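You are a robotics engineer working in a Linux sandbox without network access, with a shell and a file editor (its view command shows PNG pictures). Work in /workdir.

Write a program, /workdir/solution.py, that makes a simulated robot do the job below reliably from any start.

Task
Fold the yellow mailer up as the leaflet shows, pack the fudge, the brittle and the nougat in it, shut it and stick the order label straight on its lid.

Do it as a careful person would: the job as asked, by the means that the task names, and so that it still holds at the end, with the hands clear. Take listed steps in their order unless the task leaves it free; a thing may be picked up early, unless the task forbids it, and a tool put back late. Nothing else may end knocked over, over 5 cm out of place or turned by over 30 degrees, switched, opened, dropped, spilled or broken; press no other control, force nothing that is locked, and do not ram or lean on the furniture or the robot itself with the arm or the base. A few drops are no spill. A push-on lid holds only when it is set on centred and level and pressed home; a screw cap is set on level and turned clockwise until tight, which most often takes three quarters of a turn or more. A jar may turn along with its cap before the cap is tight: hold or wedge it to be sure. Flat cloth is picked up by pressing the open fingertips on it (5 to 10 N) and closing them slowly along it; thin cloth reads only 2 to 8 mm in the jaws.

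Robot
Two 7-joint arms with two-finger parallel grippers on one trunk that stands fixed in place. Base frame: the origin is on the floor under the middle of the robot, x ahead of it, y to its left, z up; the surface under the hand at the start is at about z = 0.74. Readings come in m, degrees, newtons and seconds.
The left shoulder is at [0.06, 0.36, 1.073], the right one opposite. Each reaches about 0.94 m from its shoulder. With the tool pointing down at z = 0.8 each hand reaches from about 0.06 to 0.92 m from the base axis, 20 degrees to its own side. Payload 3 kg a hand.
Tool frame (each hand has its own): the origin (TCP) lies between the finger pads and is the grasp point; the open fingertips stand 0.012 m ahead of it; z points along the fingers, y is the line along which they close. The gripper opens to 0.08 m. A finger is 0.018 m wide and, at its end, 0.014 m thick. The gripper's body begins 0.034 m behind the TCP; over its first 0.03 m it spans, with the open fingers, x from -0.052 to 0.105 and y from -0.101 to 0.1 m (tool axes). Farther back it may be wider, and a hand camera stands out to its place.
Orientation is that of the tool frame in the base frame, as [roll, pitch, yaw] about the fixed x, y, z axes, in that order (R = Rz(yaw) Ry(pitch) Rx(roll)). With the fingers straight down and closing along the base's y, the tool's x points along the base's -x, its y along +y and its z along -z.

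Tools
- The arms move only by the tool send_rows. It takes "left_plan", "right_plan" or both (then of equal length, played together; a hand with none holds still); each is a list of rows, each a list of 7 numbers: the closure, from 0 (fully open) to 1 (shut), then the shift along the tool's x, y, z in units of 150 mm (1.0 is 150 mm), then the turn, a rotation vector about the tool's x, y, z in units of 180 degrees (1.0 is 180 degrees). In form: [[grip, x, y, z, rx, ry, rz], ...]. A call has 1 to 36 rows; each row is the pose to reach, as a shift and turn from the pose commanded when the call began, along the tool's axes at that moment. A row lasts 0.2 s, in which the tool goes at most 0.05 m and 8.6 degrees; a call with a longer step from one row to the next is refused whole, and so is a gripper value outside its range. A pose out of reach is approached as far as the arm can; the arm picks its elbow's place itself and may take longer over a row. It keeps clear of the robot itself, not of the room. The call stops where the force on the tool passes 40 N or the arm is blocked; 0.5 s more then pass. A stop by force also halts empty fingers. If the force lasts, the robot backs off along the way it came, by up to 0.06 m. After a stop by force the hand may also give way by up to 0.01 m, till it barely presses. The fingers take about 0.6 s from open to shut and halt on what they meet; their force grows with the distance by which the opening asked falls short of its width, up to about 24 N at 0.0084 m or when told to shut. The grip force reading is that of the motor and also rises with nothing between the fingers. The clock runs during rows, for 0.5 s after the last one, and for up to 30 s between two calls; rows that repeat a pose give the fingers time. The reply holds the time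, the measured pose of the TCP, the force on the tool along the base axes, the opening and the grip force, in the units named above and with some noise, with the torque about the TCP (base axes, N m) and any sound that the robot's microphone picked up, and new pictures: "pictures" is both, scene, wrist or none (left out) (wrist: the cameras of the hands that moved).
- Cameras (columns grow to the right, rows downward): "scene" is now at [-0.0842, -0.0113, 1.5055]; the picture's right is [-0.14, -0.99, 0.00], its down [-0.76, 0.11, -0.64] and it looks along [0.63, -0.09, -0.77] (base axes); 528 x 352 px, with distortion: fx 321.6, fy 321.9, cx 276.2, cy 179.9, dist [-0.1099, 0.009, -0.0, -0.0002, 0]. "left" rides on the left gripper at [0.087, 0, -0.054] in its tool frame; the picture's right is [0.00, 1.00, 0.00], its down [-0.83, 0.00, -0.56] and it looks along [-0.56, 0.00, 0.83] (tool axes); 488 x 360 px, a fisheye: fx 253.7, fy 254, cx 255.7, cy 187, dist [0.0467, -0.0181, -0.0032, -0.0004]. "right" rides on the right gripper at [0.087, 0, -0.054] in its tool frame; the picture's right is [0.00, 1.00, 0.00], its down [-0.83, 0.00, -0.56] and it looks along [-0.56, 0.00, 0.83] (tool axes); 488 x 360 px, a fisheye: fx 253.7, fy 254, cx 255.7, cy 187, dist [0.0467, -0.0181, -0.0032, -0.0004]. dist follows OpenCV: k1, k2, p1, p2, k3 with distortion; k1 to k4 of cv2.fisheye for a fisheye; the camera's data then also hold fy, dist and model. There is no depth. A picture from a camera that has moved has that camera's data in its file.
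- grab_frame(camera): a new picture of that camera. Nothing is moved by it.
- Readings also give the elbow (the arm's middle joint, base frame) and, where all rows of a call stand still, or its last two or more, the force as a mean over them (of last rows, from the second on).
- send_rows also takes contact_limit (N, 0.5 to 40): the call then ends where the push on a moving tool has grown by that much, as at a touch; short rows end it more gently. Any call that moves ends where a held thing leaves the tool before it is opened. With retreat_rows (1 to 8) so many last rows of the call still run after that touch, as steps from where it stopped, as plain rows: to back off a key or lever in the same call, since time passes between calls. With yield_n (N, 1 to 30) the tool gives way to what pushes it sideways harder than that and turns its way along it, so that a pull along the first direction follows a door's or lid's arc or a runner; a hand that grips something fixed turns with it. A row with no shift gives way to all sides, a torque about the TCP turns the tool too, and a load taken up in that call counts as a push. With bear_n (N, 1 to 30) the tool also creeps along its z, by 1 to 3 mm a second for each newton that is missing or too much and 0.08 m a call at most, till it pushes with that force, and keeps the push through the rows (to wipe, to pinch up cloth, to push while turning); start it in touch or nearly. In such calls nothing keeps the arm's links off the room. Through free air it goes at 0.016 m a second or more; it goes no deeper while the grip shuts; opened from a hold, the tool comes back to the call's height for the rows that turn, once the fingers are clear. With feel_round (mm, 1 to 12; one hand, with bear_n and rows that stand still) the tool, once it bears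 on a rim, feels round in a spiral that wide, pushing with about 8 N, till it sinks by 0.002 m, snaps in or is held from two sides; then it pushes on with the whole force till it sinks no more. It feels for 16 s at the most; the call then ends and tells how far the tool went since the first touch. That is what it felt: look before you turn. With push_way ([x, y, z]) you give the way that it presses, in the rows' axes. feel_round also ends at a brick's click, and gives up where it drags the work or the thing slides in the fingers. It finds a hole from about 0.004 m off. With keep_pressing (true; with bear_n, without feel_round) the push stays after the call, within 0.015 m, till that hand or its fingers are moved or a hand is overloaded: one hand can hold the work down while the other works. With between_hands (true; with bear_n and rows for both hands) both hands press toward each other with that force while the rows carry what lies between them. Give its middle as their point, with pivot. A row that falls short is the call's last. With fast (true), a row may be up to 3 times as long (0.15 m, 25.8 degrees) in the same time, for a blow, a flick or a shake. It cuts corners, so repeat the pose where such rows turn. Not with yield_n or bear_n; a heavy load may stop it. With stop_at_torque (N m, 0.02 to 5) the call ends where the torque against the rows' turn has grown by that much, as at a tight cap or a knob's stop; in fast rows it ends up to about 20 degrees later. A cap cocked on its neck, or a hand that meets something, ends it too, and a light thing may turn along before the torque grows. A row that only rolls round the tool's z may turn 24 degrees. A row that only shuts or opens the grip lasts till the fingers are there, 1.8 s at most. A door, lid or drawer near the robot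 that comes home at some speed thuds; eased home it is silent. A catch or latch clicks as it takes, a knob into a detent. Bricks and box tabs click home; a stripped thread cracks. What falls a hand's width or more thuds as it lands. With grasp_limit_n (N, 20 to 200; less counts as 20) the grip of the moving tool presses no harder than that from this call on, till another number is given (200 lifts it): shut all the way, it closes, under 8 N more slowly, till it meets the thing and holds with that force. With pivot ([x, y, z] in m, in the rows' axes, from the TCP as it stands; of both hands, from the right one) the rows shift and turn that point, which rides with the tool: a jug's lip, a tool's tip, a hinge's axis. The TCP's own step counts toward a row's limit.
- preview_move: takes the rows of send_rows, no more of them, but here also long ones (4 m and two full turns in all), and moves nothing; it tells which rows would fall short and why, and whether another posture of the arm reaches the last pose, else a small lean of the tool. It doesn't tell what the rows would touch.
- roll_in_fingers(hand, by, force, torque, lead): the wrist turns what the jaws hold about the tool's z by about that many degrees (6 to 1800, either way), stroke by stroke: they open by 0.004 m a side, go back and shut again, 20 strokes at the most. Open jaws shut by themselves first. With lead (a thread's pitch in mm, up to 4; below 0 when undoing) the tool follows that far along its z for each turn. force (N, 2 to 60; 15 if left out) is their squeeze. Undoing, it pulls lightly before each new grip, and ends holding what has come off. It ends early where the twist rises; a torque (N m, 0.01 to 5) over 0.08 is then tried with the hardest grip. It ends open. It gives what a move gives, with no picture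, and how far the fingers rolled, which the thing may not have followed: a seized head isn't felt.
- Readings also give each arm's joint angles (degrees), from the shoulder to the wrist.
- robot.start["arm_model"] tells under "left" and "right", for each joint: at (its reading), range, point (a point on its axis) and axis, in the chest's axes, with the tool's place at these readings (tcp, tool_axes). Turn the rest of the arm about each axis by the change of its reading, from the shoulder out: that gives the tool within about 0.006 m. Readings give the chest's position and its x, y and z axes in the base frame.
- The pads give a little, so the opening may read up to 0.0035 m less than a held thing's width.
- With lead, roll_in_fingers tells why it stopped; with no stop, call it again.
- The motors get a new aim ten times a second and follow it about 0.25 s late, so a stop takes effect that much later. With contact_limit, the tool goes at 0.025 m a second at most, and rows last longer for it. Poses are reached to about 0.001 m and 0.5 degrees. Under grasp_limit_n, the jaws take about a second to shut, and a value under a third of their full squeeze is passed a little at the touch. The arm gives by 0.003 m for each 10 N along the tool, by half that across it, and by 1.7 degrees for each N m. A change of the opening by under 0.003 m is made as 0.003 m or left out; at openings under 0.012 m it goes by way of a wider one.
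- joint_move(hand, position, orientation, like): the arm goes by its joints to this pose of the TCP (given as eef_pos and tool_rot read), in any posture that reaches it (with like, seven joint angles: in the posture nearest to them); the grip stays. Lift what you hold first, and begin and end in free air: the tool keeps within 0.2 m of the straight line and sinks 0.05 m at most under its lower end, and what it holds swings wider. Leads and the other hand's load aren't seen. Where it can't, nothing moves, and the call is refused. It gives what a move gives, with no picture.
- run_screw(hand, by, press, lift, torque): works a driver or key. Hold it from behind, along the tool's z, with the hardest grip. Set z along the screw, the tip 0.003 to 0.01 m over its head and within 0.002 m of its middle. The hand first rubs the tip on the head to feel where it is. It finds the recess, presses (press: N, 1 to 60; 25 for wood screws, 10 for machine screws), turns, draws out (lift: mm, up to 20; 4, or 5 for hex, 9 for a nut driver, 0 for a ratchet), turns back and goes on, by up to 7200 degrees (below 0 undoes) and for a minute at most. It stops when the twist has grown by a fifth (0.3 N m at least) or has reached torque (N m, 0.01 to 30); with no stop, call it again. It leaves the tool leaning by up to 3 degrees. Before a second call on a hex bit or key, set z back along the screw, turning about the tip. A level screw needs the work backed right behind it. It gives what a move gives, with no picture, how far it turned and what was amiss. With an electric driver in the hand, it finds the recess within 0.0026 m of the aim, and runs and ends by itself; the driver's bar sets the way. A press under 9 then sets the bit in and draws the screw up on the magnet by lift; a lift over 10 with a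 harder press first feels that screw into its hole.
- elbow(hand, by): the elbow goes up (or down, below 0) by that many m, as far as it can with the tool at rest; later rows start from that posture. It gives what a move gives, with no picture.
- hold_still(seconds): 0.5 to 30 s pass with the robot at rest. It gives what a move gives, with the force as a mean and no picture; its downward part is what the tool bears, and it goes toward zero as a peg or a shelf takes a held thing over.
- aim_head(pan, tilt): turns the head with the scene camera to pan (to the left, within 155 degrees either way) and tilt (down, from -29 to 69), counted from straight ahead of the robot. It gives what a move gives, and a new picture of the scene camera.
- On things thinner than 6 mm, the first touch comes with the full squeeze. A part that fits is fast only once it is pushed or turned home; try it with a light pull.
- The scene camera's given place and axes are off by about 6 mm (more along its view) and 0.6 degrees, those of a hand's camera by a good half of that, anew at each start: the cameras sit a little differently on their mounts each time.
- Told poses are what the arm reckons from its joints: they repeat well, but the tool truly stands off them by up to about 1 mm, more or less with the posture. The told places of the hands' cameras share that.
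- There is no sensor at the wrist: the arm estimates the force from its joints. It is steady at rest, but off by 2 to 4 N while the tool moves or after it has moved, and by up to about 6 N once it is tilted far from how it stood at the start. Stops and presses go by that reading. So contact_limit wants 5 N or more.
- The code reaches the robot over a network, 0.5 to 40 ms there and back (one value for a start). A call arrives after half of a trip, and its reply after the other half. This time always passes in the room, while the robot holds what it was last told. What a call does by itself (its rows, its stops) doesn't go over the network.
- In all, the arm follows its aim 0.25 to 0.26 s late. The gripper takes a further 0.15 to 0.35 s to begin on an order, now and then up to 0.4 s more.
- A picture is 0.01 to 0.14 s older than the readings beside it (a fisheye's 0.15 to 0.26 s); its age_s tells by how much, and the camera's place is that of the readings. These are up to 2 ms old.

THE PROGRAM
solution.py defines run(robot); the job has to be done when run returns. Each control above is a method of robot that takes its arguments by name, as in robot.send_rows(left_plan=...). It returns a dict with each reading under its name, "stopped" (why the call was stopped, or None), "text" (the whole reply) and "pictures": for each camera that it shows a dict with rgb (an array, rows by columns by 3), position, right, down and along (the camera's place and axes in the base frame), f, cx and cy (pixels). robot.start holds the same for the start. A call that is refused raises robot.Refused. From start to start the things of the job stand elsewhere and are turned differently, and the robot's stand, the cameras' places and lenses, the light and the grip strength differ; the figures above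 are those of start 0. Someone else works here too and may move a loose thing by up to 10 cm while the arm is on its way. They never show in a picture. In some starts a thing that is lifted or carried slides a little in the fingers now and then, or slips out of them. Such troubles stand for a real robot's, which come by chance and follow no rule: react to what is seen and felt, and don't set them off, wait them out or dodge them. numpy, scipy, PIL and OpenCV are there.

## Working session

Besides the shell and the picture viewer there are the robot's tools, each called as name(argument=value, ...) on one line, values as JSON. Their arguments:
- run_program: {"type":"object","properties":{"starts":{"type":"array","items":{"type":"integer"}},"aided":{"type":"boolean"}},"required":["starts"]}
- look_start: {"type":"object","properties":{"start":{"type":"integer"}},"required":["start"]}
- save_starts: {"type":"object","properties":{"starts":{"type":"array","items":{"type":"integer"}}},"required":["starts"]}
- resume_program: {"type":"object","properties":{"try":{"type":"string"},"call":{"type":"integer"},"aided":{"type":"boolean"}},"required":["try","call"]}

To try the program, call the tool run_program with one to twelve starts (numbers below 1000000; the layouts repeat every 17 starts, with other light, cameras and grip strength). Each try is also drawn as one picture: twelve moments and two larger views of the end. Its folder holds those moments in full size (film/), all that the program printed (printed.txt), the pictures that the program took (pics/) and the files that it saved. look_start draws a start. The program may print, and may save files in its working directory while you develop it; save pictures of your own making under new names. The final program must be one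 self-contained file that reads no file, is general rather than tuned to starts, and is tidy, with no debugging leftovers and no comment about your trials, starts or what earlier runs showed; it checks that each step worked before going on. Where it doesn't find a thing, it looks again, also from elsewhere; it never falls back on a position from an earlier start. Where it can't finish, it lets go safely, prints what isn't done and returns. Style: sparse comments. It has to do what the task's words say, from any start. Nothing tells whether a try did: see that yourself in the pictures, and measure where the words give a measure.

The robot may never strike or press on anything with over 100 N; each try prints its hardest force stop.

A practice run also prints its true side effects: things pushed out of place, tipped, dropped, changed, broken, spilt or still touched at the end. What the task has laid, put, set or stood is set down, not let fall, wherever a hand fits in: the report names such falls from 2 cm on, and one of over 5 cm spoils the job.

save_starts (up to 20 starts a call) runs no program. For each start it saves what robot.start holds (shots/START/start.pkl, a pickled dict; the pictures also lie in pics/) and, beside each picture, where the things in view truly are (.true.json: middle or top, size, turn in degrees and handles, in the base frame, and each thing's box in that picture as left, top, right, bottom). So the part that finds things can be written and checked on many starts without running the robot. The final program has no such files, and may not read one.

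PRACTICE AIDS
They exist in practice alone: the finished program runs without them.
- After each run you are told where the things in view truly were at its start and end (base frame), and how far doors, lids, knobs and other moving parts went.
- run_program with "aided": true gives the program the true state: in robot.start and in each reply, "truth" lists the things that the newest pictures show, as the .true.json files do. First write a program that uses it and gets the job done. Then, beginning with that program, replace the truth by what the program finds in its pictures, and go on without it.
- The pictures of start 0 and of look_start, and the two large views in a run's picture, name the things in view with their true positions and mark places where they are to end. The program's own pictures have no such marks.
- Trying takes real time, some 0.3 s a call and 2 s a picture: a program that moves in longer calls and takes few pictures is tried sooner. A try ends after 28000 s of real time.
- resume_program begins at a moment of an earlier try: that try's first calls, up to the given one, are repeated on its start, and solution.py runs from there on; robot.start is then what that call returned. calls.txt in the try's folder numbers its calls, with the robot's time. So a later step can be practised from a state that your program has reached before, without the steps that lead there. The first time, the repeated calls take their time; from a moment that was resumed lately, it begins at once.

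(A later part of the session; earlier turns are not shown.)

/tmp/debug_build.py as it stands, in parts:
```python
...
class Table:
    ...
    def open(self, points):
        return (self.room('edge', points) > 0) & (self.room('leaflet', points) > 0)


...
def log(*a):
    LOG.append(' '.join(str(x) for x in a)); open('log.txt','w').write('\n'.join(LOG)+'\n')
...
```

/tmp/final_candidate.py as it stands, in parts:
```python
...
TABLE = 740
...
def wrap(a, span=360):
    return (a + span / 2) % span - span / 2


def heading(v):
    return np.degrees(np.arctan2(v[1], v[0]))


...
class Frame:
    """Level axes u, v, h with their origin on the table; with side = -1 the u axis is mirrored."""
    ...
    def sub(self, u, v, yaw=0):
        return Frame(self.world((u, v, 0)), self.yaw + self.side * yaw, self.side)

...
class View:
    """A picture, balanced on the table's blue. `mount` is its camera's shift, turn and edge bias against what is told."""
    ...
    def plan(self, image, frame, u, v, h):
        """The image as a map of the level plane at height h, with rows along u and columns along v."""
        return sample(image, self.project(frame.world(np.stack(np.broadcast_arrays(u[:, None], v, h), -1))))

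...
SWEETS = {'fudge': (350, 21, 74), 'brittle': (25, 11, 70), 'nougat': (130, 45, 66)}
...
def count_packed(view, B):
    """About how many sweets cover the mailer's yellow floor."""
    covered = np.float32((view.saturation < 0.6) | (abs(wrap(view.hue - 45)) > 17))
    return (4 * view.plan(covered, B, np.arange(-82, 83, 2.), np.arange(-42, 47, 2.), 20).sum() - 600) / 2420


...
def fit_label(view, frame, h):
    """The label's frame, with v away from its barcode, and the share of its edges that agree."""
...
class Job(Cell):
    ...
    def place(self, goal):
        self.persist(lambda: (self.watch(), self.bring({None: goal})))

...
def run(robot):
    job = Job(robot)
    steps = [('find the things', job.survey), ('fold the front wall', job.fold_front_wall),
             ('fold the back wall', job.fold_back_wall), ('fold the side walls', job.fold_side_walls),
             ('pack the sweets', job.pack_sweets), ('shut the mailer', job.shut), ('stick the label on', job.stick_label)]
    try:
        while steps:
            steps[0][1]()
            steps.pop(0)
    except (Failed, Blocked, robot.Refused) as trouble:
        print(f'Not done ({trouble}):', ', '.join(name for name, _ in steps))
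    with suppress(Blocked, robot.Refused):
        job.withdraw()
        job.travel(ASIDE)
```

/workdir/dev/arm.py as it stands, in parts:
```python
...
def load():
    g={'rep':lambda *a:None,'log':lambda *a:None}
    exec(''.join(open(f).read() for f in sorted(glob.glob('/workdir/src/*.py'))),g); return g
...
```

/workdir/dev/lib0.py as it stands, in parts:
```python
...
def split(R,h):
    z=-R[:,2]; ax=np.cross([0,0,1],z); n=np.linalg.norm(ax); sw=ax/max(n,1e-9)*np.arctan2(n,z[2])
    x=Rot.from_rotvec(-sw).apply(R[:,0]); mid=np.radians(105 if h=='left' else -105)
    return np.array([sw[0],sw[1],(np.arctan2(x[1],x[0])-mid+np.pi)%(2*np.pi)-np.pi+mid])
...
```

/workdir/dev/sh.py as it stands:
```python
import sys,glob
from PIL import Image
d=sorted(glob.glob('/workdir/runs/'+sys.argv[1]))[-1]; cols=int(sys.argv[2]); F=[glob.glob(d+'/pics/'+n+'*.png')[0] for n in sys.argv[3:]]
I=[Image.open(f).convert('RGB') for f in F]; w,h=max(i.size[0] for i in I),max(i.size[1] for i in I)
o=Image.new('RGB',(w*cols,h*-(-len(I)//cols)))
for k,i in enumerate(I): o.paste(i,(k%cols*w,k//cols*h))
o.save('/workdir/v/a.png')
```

View /workdir/runs/075_start100/film.png

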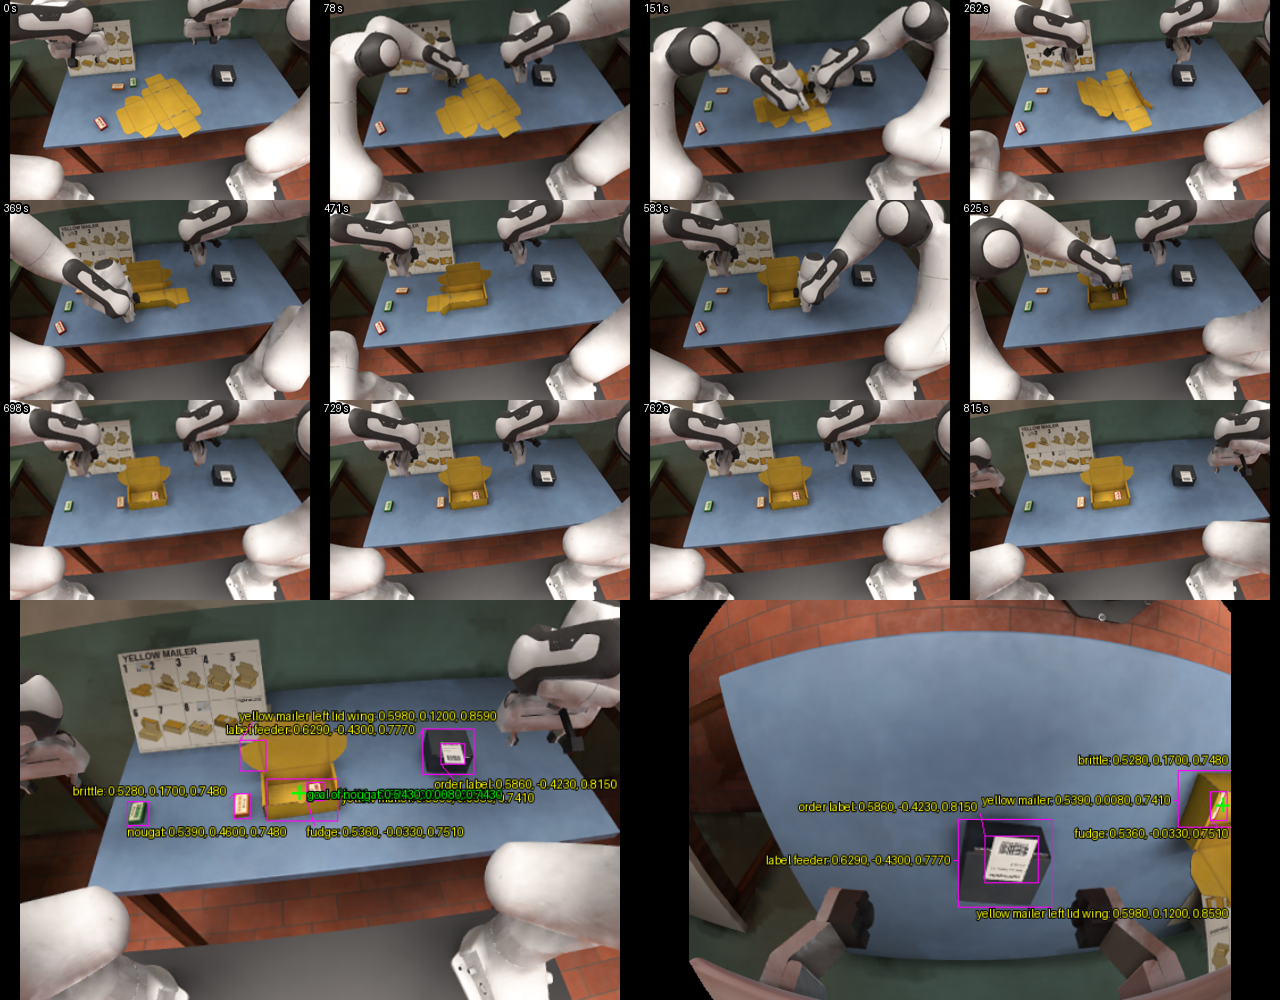

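```bash
cd /workdir; python dev/sh.py 075_start100 4 486 510 526 557 588 578 581 604; cp v/a.png v/b.png; python dev/sh.py 075_start111 4 501 517 543 550 583 614 608 631; for s in 100 111; do python - <<E
import json,glob
for f in sorted(glob.glob('runs/075_start$s/pics/*_left.json'))[-16:]:
    j=json.load(open(f)); print(f[-13:],[round(1000*x) for x in j['position']],[round(x,2) for x in j['right']])
E
done
```

```text
510_left.json [406, 20, 976] [-0.04, 1.0, 0.0]
516_left.json [406, 20, 976] [-0.04, 1.0, 0.0]
520_left.json [406, 20, 976] [-0.04, 1.0, 0.0]
526_left.json [438, 171, 906] [-0.0, 1.0, 0.0]
536_left.json [539, 341, 1058] [1.0, -0.0, -0.0]
541_left.json [408, 14, 976] [-0.04, 1.0, -0.0]
547_left.json [408, 13, 976] [-0.04, 1.0, -0.0]
551_left.json [408, 13, 976] [-0.04, 1.0, -0.0]
557_left.json [438, 168, 906] [-0.0, 1.0, -0.0]
567_left.json [539, 336, 1059] [1.0, 0.0, -0.0]
572_left.json [406, 12, 976] [-0.04, 1.0, -0.0]
578_left.json [406, 12, 976] [-0.04, 1.0, -0.0]
582_left.json [406, 12, 976] [-0.04, 1.0, -0.0]
588_left.json [438, 169, 906] [0.0, 1.0, -0.0]
599_left.json [538, 334, 1059] [1.0, -0.0, 0.0]
604_left.json [407, 2, 976] [-0.04, 1.0, 0.0]
534_left.json [424, 31, 976] [-0.04, 1.0, 0.0]
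540_left.json [425, 31, 976] [-0.04, 1.0, 0.0]
544_left.json [425, 31, 976] [-0.04, 1.0, 0.0]
550_left.json [450, 210, 906] [-0.0, 1.0, 0.0]
562_left.json [556, 354, 1058] [1.0, -0.0, 0.0]
567_left.json [425, 32, 976] [-0.03, 1.0, 0.0]
573_left.json [425, 32, 976] [-0.03, 1.0, 0.0]
577_left.json [425, 32, 976] [-0.03, 1.0, 0.0]
583_left.json [450, 213, 906] [0.0, 1.0, 0.0]
594_left.json [556, 353, 1059] [1.0, 0.0, 0.0]
599_left.json [425, 33, 976] [-0.03, 1.0, 0.0]
605_left.json [425, 33, 975] [-0.03, 1.0, 0.0]
609_left.json [425, 33, 975] [-0.03, 1.0, 0.0]
614_left.json [450, 213, 906] [0.0, 1.0, 0.0]
626_left.json [556, 354, 1059] [1.0, 0.0, 0.0]
631_left.json [424, 34, 976] [-0.03, 1.0, -0.0]
```

View /workdir/v/b.png

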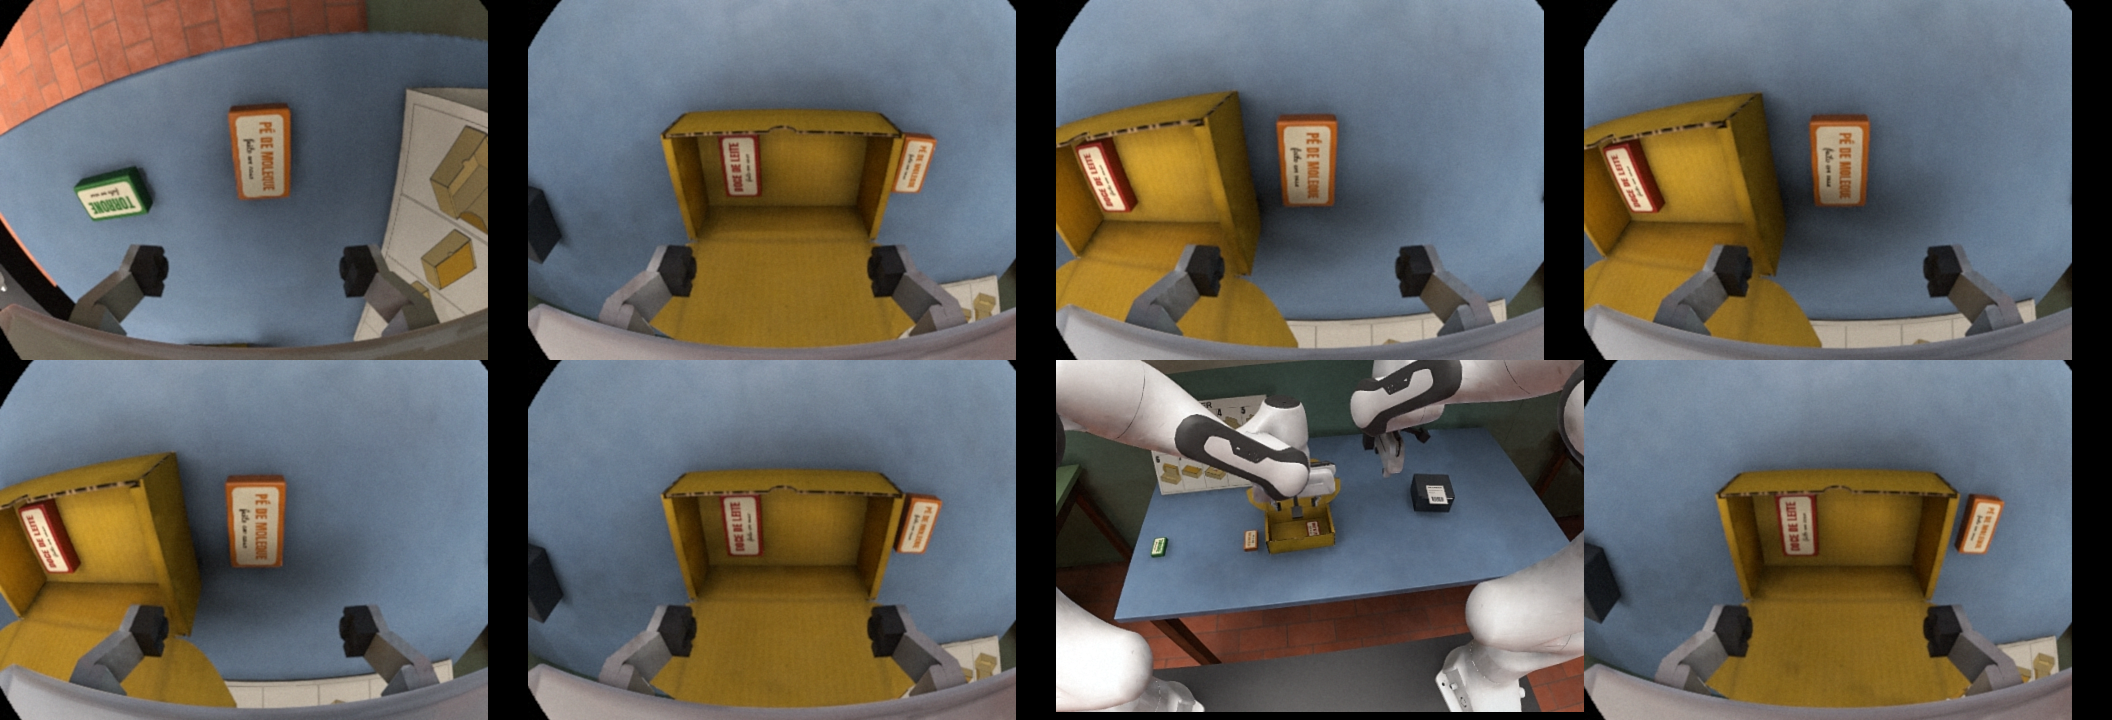

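View /workdir/v/a.png

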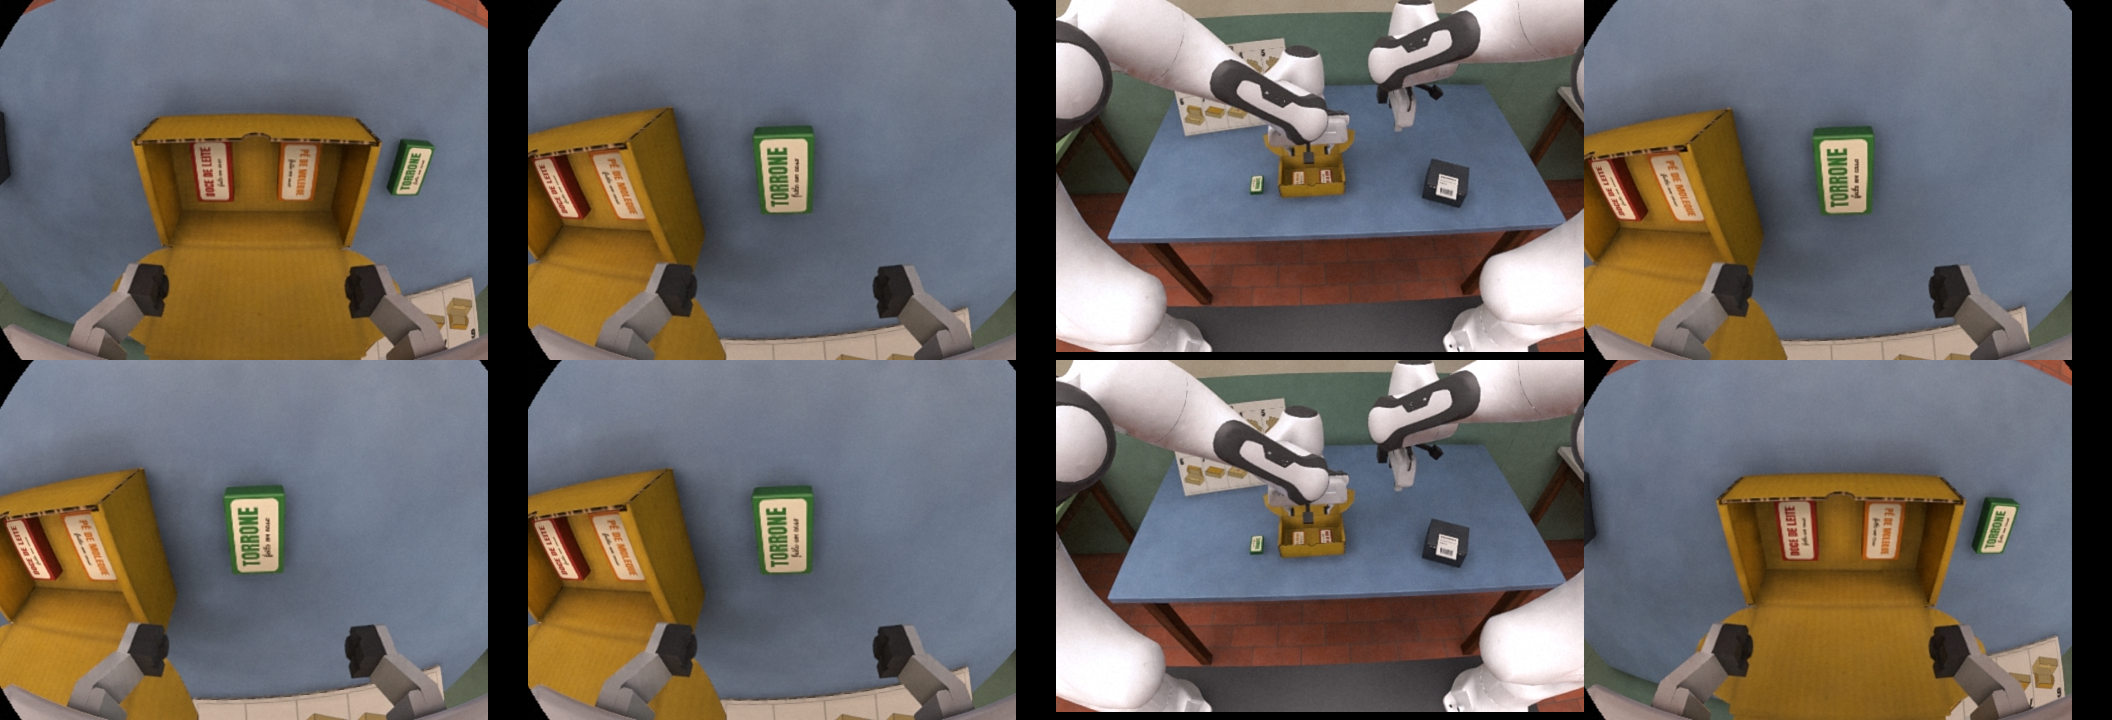

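```bash
cd /workdir; cat > dev/ends.py <<'E'
import sys,glob,json
from PIL import Image, ImageDraw
exec(open('/tmp/final_candidate.py').read())
run=sys.argv[1]; tiles=[]
def load(f):
    j=json.load(open(f[:-4]+'.json')); j['rgb']=np.array(Image.open(f).convert('RGB')); return j
for d in sorted(glob.glob(f'runs/{run}_start*')):
    if 'Not done' in open(d+'/printed.txt').read(): continue
    R=sorted(glob.glob(d+'/pics/*_right.png'),key=lambda f:int(f.split('/')[-1].split('_')[0]))
    p=load(R[-2]); v=View(p,np.zeros(7)); yaw=heading(-np.array(p['right']))
    cam=Frame((*v.place[:2],TABLE),yaw).sub(0,47)
    L,share=fit_label(v,cam,60)
    u,w=np.arange(-140,100,.5),np.arange(-85,85,.5)
    top=v.plan(np.float32(p['rgb']),L,u,w,60); Y=v.plan(v.yellow,L,u,w,60)>.5; Bl=v.plan(v.blue,L,u,w,60)>.5
    # the lid's back edge, where yellow meets the table
    pts=[(u[i],w[np.flatnonzero(Y[i]).max()]) for i in range(len(u)) if -95<u[i]<50 and Y[i].any() and Bl[i,min(np.flatnonzero(Y[i]).max()+10,len(w)-1)]]
    pts=np.array(pts); k=np.polyfit(*pts.T,1) if len(pts)>30 else (np.nan,np.nan)
    print(d[5:],'share %.2f'%share,'skew %.1f deg'%np.degrees(np.arctan(k[0])),'back edge at v=%.1f'%k[1],len(pts))
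    im=Image.fromarray(np.uint8(top).transpose(1,0,2)[::-1]); ImageDraw.Draw(im).text((4,4),d[5:],fill='white'); tiles.append(im)
W,H=tiles[0].size; o=Image.new('RGB',(W*4,H*-(-len(tiles)//4)))
for k,t in enumerate(tiles): o.paste(t,(k%4*W,k//4*H))
o.save('v/a.png')
E
python dev/ends.py 075; grep -h "^gripped" runs/0[5-7]*/log.txt | grep -oE " g[0-9]+" | sort | uniq -c
```

```text
075_start101 share 0.55 skew -0.4 deg back edge at v=58.2 289
075_start102 share 0.48 skew -2.5 deg back edge at v=52.8 289
075_start103 share 0.99 skew 0.4 deg back edge at v=53.7 289
075_start104 share 0.99 skew 0.6 deg back edge at v=57.7 289
075_start105 share 0.74 skew 3.2 deg back edge at v=51.7 289
075_start106 share 0.50 skew 1.2 deg back edge at v=59.0 289
075_start107 share 0.99 skew 0.5 deg back edge at v=57.1 289
075_start108 share 0.64 skew -0.6 deg back edge at v=58.5 289
075_start109 share 0.79 skew -0.1 deg back edge at v=56.5 289
075_start110 share 0.53 skew 0.6 deg back edge at v=62.1 289
      4  g33
     16  g35
      8  g36
    167  g37
     45  g38
      1  g61
      1  g67
     13  g79
     75  g80
```

View /workdir/v/a.png

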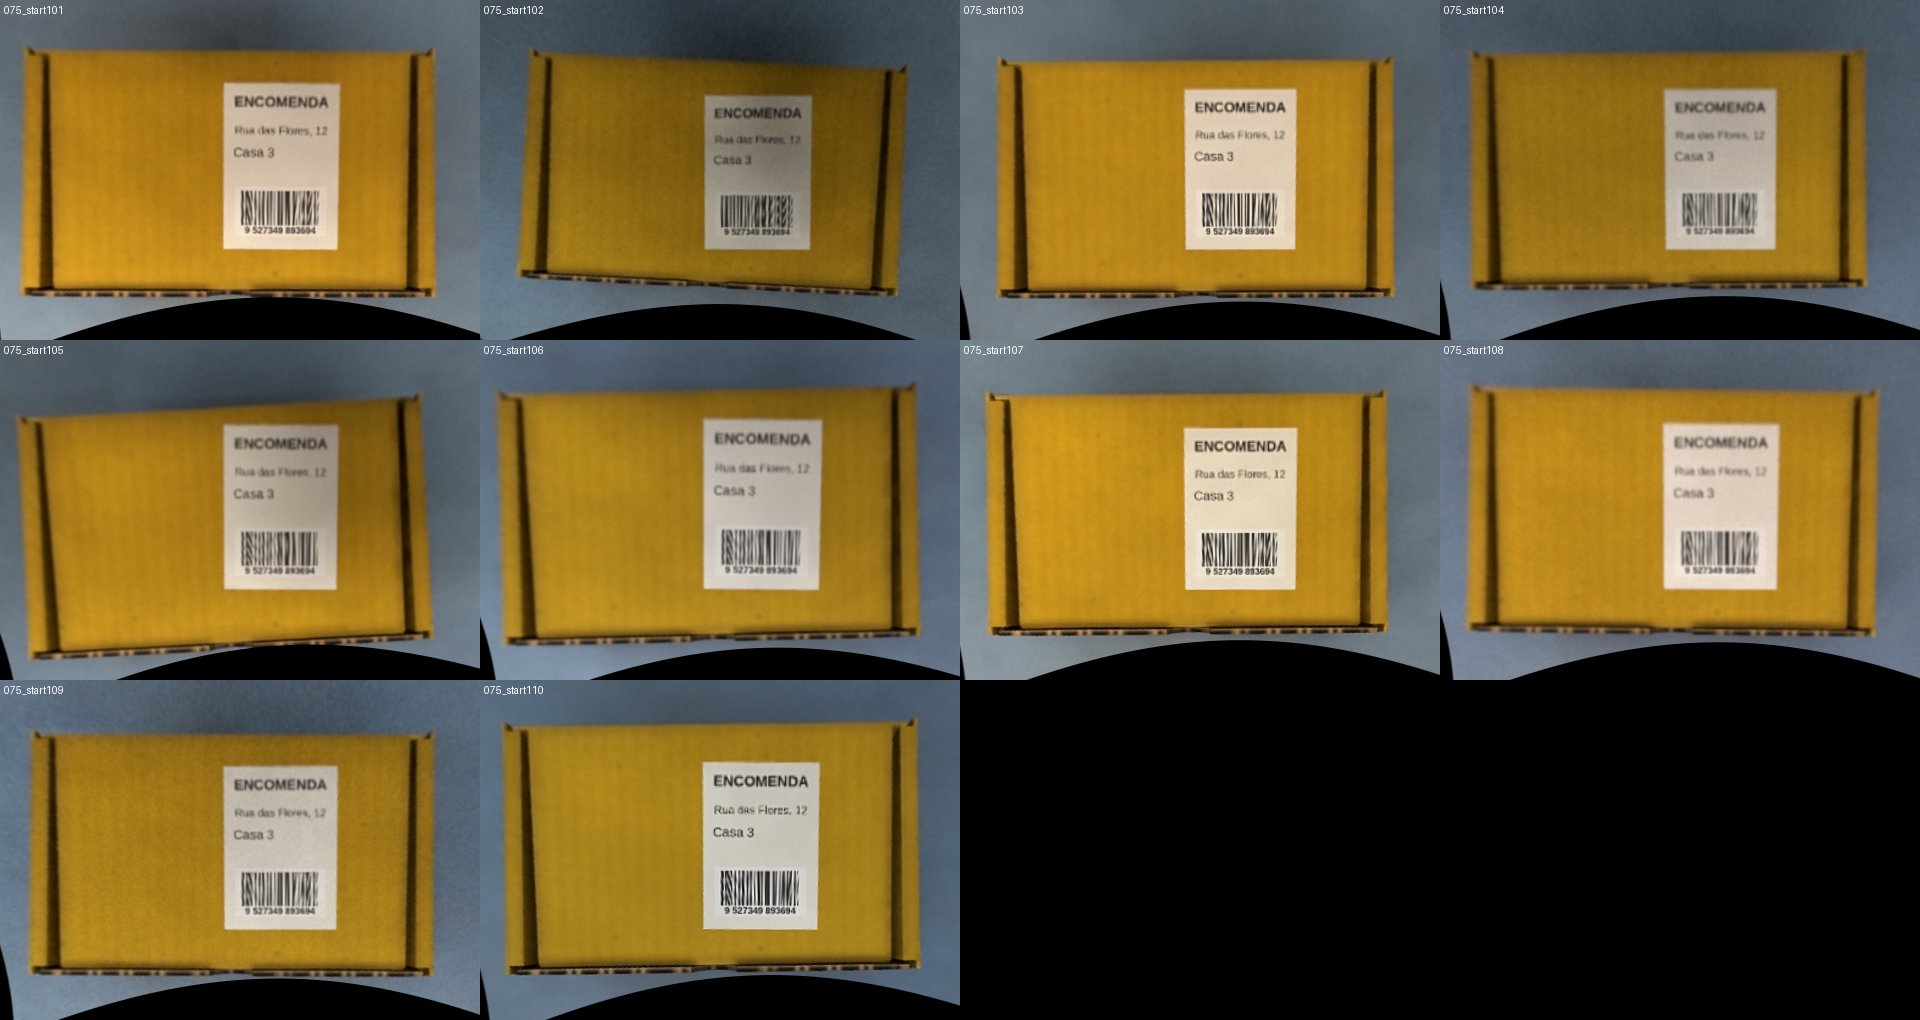

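```bash
cd /workdir; cat > /tmp/col.py <<'E'
import glob,pickle
exec(open('/tmp/final_candidate.py').read())
rows={}
for d in sorted(glob.glob('runs/07[34]_start*')):
    n=0
    for l in open(d+'/log.txt'):
        pass
    for f in sorted(glob.glob(d+'/look*.pkl')):
        D=pickle.load(open(f,'rb'))
        if D['kind']!='packed': continue
        view=View(*D['views'][0]); t=D['known']['yellow mailer']; B=Frame((1000*t['centre'][0],1000*t['centre'][1],740),t['yaw'])
        c=round(count_packed(view,B)); out=[]
        for k,(hue,width,_) in SWEETS.items():
            col=np.float32((abs(wrap(view.hue-hue))<width)&(view.saturation>0.45))
            m=view.plan(col,B,np.arange(-82,83,1.),np.arange(-42,47,1.),20)>.5
            out+= [m.sum(), ndimage.binary_opening(m,np.ones((3,3))).sum()]
        rows.setdefault(c,[]).append(out)
for c,r in sorted(rows.items()):
    r=np.array(r); print(c,len(r),'min',r.min(0),'max',r.max(0))
E
python /tmp/col.py
```

```text
0 1 min [0 0 0 0 0 0] max [0 0 0 0 0 0]
1 19 min [398 163 383 130   0   0] max [ 770  561 1793 1215    0    0]
2 19 min [  68   36 1636 1303    0    0] max [ 784  536 3676 3226    0    0]
3 18 min [ 466  336 1406 1067  451  350] max [ 857  619 2263 1642  872  571]
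```

```bash
cd /workdir; ls src dev; wc -l src/* solution.py; cmp solution.py /tmp/final_candidate.py && echo same; diff -r src /tmp/src_075 && echo srcsame
```

```text
dev:
a_old.py
arm.py
arm1.py
caps-1.npy
caps1.npy
check.py
dbg.py
e1.py
e10.py
e11.py
e12.py
e13.py
e14.py
e15.py
e16.py
e2.py
e3.py
e4.py
e5.py
e6.py
e7.py
e8.py
e9.py
ed.py
ends.py
exp.py
f.sh
f1.py
f2.py
f3.py
f4.py
fake.py
final.py
g.sh
g1.py
h1.py
ik.py
j1.py
j2.py
k0.py
k1.py
kin.py
l1.py
l2.py
l3.py
l4.py
labels.pkl
lb.py
lib0.py
m.py
o.py
o1.py
oa.py
oa1.py
oa2.py
oa3.py
oa4.py
oa5.py
oaS.pkl
p1.py
p2.py
r.py
sh.py
sheet.py
sim.py
t0.py
t1.py
t2.py
t3.py
t4.py
t5.py
t6.py
top.py
v1.py
v2.py
v3.py
v4.py
vis.py
w1.py
w2.py
w3.py
x1.py
x2.py
x3.py
x4.py
x5.py
x6.py
x7.py
x8.py
x9.py
y1.py

src:
a_motion.py
b_vision.py
b_vthings.py
c_fold.py
d_lid.py
e_plan.py
f_job.py
g_steps.py
   227 src/a_motion.py
   239 src/b_vision.py
   116 src/b_vthings.py
   261 src/c_fold.py
   197 src/d_lid.py
   101 src/e_plan.py
   300 src/f_job.py
   252 src/g_steps.py
  1684 solution.py
  3377 total
same
srcsame
```

```bash
cd /workdir; cat src/e_plan.py
```

```text
HAND_SHAPE = np.array([(x, y, z) for z, xs, ys in ((-34, (-15, 15), (-100, -50, 0, 50, 100)), (-75, (-31, 31), (-100, 0, 100)),
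                                                   (-45, (-52,), (-18, 18)), (-35, (70, 105), (-20, 20)), (-75, (105,), (0,)),
                                                   (-140, (-45, 45), (-45, 45)), (-220, (-50, 50), (-50, 50)))
                       for x in xs for y in ys])


def hand_points(pose):
    tips = [(x, y * (pose.gap / 2 + 14), TIP) for x in (-9, 9) for y in (-1, 1)]
    return np.vstack([HAND_SHAPE, tips]) @ pose.R.T + pose.p


def excess(x, limit, scale):
    return np.square(np.maximum(x - limit, 0) / scale)


class Sweep:
    """The room and the reach that the gestures play(arms, frame) need, and the headings and places that suit the arms."""

    def __init__(self, play, folds=None, yaw=0, slack=180, region=(0, 999, 999)):
        self.yaw, self.slack, self.region, rehearsal = yaw, slack, region, Rehearsal()
        play(rehearsal, ROOM)
        poses = {hand: list({id(s[hand]): s[hand] for s in rehearsal.steps if hand in s}.values()) for hand in rehearsal.aim}
        card = [face[0] for face in Mailer(ROOM, folds).faces()] if folds else []
        points = np.vstack([hand_points(pose) for way in poses.values() for pose in way] + card) - ROOM.o
        points = points[np.argsort(points[:, 2])]
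        self.points = points[np.unique(np.round(points[:, :2] / 15), axis=0, return_index=True)[1]]
        self.poses = {hand: self.pack(way[::len(way) // 60 + 1]) for hand, way in poses.items()}

    @staticmethod
    def pack(poses):
        up = np.array([-pose.R[:, 2] for pose in poses])
        return np.array([pose.p - ROOM.o for pose in poses]) + 207 * up, up, np.array([pose.az for pose in poses])

    def clearance(self, table, origins, yaw):
        points = self.points @ spin(yaw).T
        low, tall = points[points[:, 2] < FEEDER + 8], points[points[:, 2] < 275]
        tall = tall - 0.3 * tall[:, 2:] * (1, 0, 0)
        return np.minimum(table.room('feeder', origins[:, None] + low).min(1, initial=999),
                          table.room('leaflet', origins[:, None] + tall).min(1, initial=999))

    def strain(self, origins, yaw):
        cost = 0
        for hand, (wrist, up, az) in self.poses.items():
            wrist, up = origins[:, None] + wrist @ spin(yaw).T, up @ spin(yaw).T
            out = wrist - SHOULDER[hand]
            along = (out * up).sum(2)
            stretch = np.hypot(along, np.sqrt((out * out).sum(2) - along ** 2) - 88)
            cost += (excess(stretch, 680, 12) + excess(-stretch, -270, 30) + excess(-wrist[..., 0], -270, 20) +
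                     excess(abs(wrist_turn(hand, wrist, az + yaw)), 140, 6)).max(1)
        return cost

    def cost(self, table, origins, yaw, wanted=30, rim=110):
        askew = excess(abs(wrap(yaw - self.yaw)), self.slack, 4)
        if askew > 50:
            return np.full(len(origins), 1e4 + askew)
        overhang = -table.room('edge', origins[:, None] + self.points[self.points[:, 2] < 8] @ spin(yaw).T).min(1, initial=999)
        (x, y, _), (near, far, aside) = origins.T, self.region
        astray = excess(-x, -near, 10) + excess(x, far, 20) + excess(abs(y), aside, 45)
        return (askew + astray + self.strain(origins, yaw) + excess(-self.clearance(table, origins, yaw), -wanted, 6) +
                excess(overhang, 0, 40) + excess(-table.room('edge', origins), -rim, 15))

    def cost_at(self, table, frame):
        return float(self.cost(table, frame.o[None], frame.yaw)[0])

    def low_points(self, frame):
        return frame.world(self.points[self.points[:, 2] < 35])


def plan_drag(table, box, goals, holds):
    """The cheapest way to bring the mailer to where one of the goals has room: the hold's key and the frames on the way."""
    pivot = np.array([0, 0 if box.folds['back'] > 60 else 48, 0])
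    start = box.frame.world(pivot)
    x, y = (np.arange(start[i] - (start[i] - low) // 15 * 15, high, 15) for i, low, high in ((0, 330, 780), (1, -300, 300)))
    yaws = -90 + wrap(box.frame.yaw + 90) + np.arange(-240, 241, 6)
    yaws = yaws[abs(yaws + 90) < 186]
    places = spots(ROOM, x, y).reshape(-1, 3)
    shape = len(yaws), len(x), len(y)
    first = tuple(np.argmin(abs(axis - value)) for axis, value in ((wrap(yaws - box.frame.yaw), 0), (x, start[0]), (y, start[1])))

    def costs(sweep):
        return np.array([sweep.cost(table, places - spin(yaw) @ pivot, yaw) for yaw in yaws]).reshape(shape)
    ends, best = np.min([costs(goal) for goal in goals], 0) + excess(abs(y), 30, 150), (np.inf,)
    moves = np.indices((3, 3, 3)).reshape(3, -1).T - 1
    lengths = 0.06 * np.linalg.norm(moves * (1.5, 1, 1), axis=1)
    for key, hold in holds.items():
        toll = 0.2 * costs(hold)
        total = np.full(shape, 1e6)
        total[first] = 5 * toll[first]
        for _ in range(70):
            total = np.minimum(total, ndimage.grey_erosion(total, structure=-lengths.reshape(3, 3, 3), mode='nearest') + toll)
        price, way = (total + ends).min(), [np.array(np.unravel_index((total + ends).argmin(), shape))]
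        if price < best[0]:
            while tuple(way[-1]) != first:
                near = np.clip(way[-1] + moves, 0, np.array(shape) - 1)
                way.append(near[np.argmin(total[tuple(near.T)] + lengths + 1e6 * (near == way[-1]).all(1))])
            way = np.array([(x[i], y[j], yaws[k]) for k, i, j in way[::-1]])
            way[1:-1] = (way[:-2] + way[1:-1] + way[2:]) / 3
            best = price, key, [Frame(np.array([*p, TABLE]) - spin(yaw) @ pivot, yaw) for *p, yaw in way]
    return best[1:]
```

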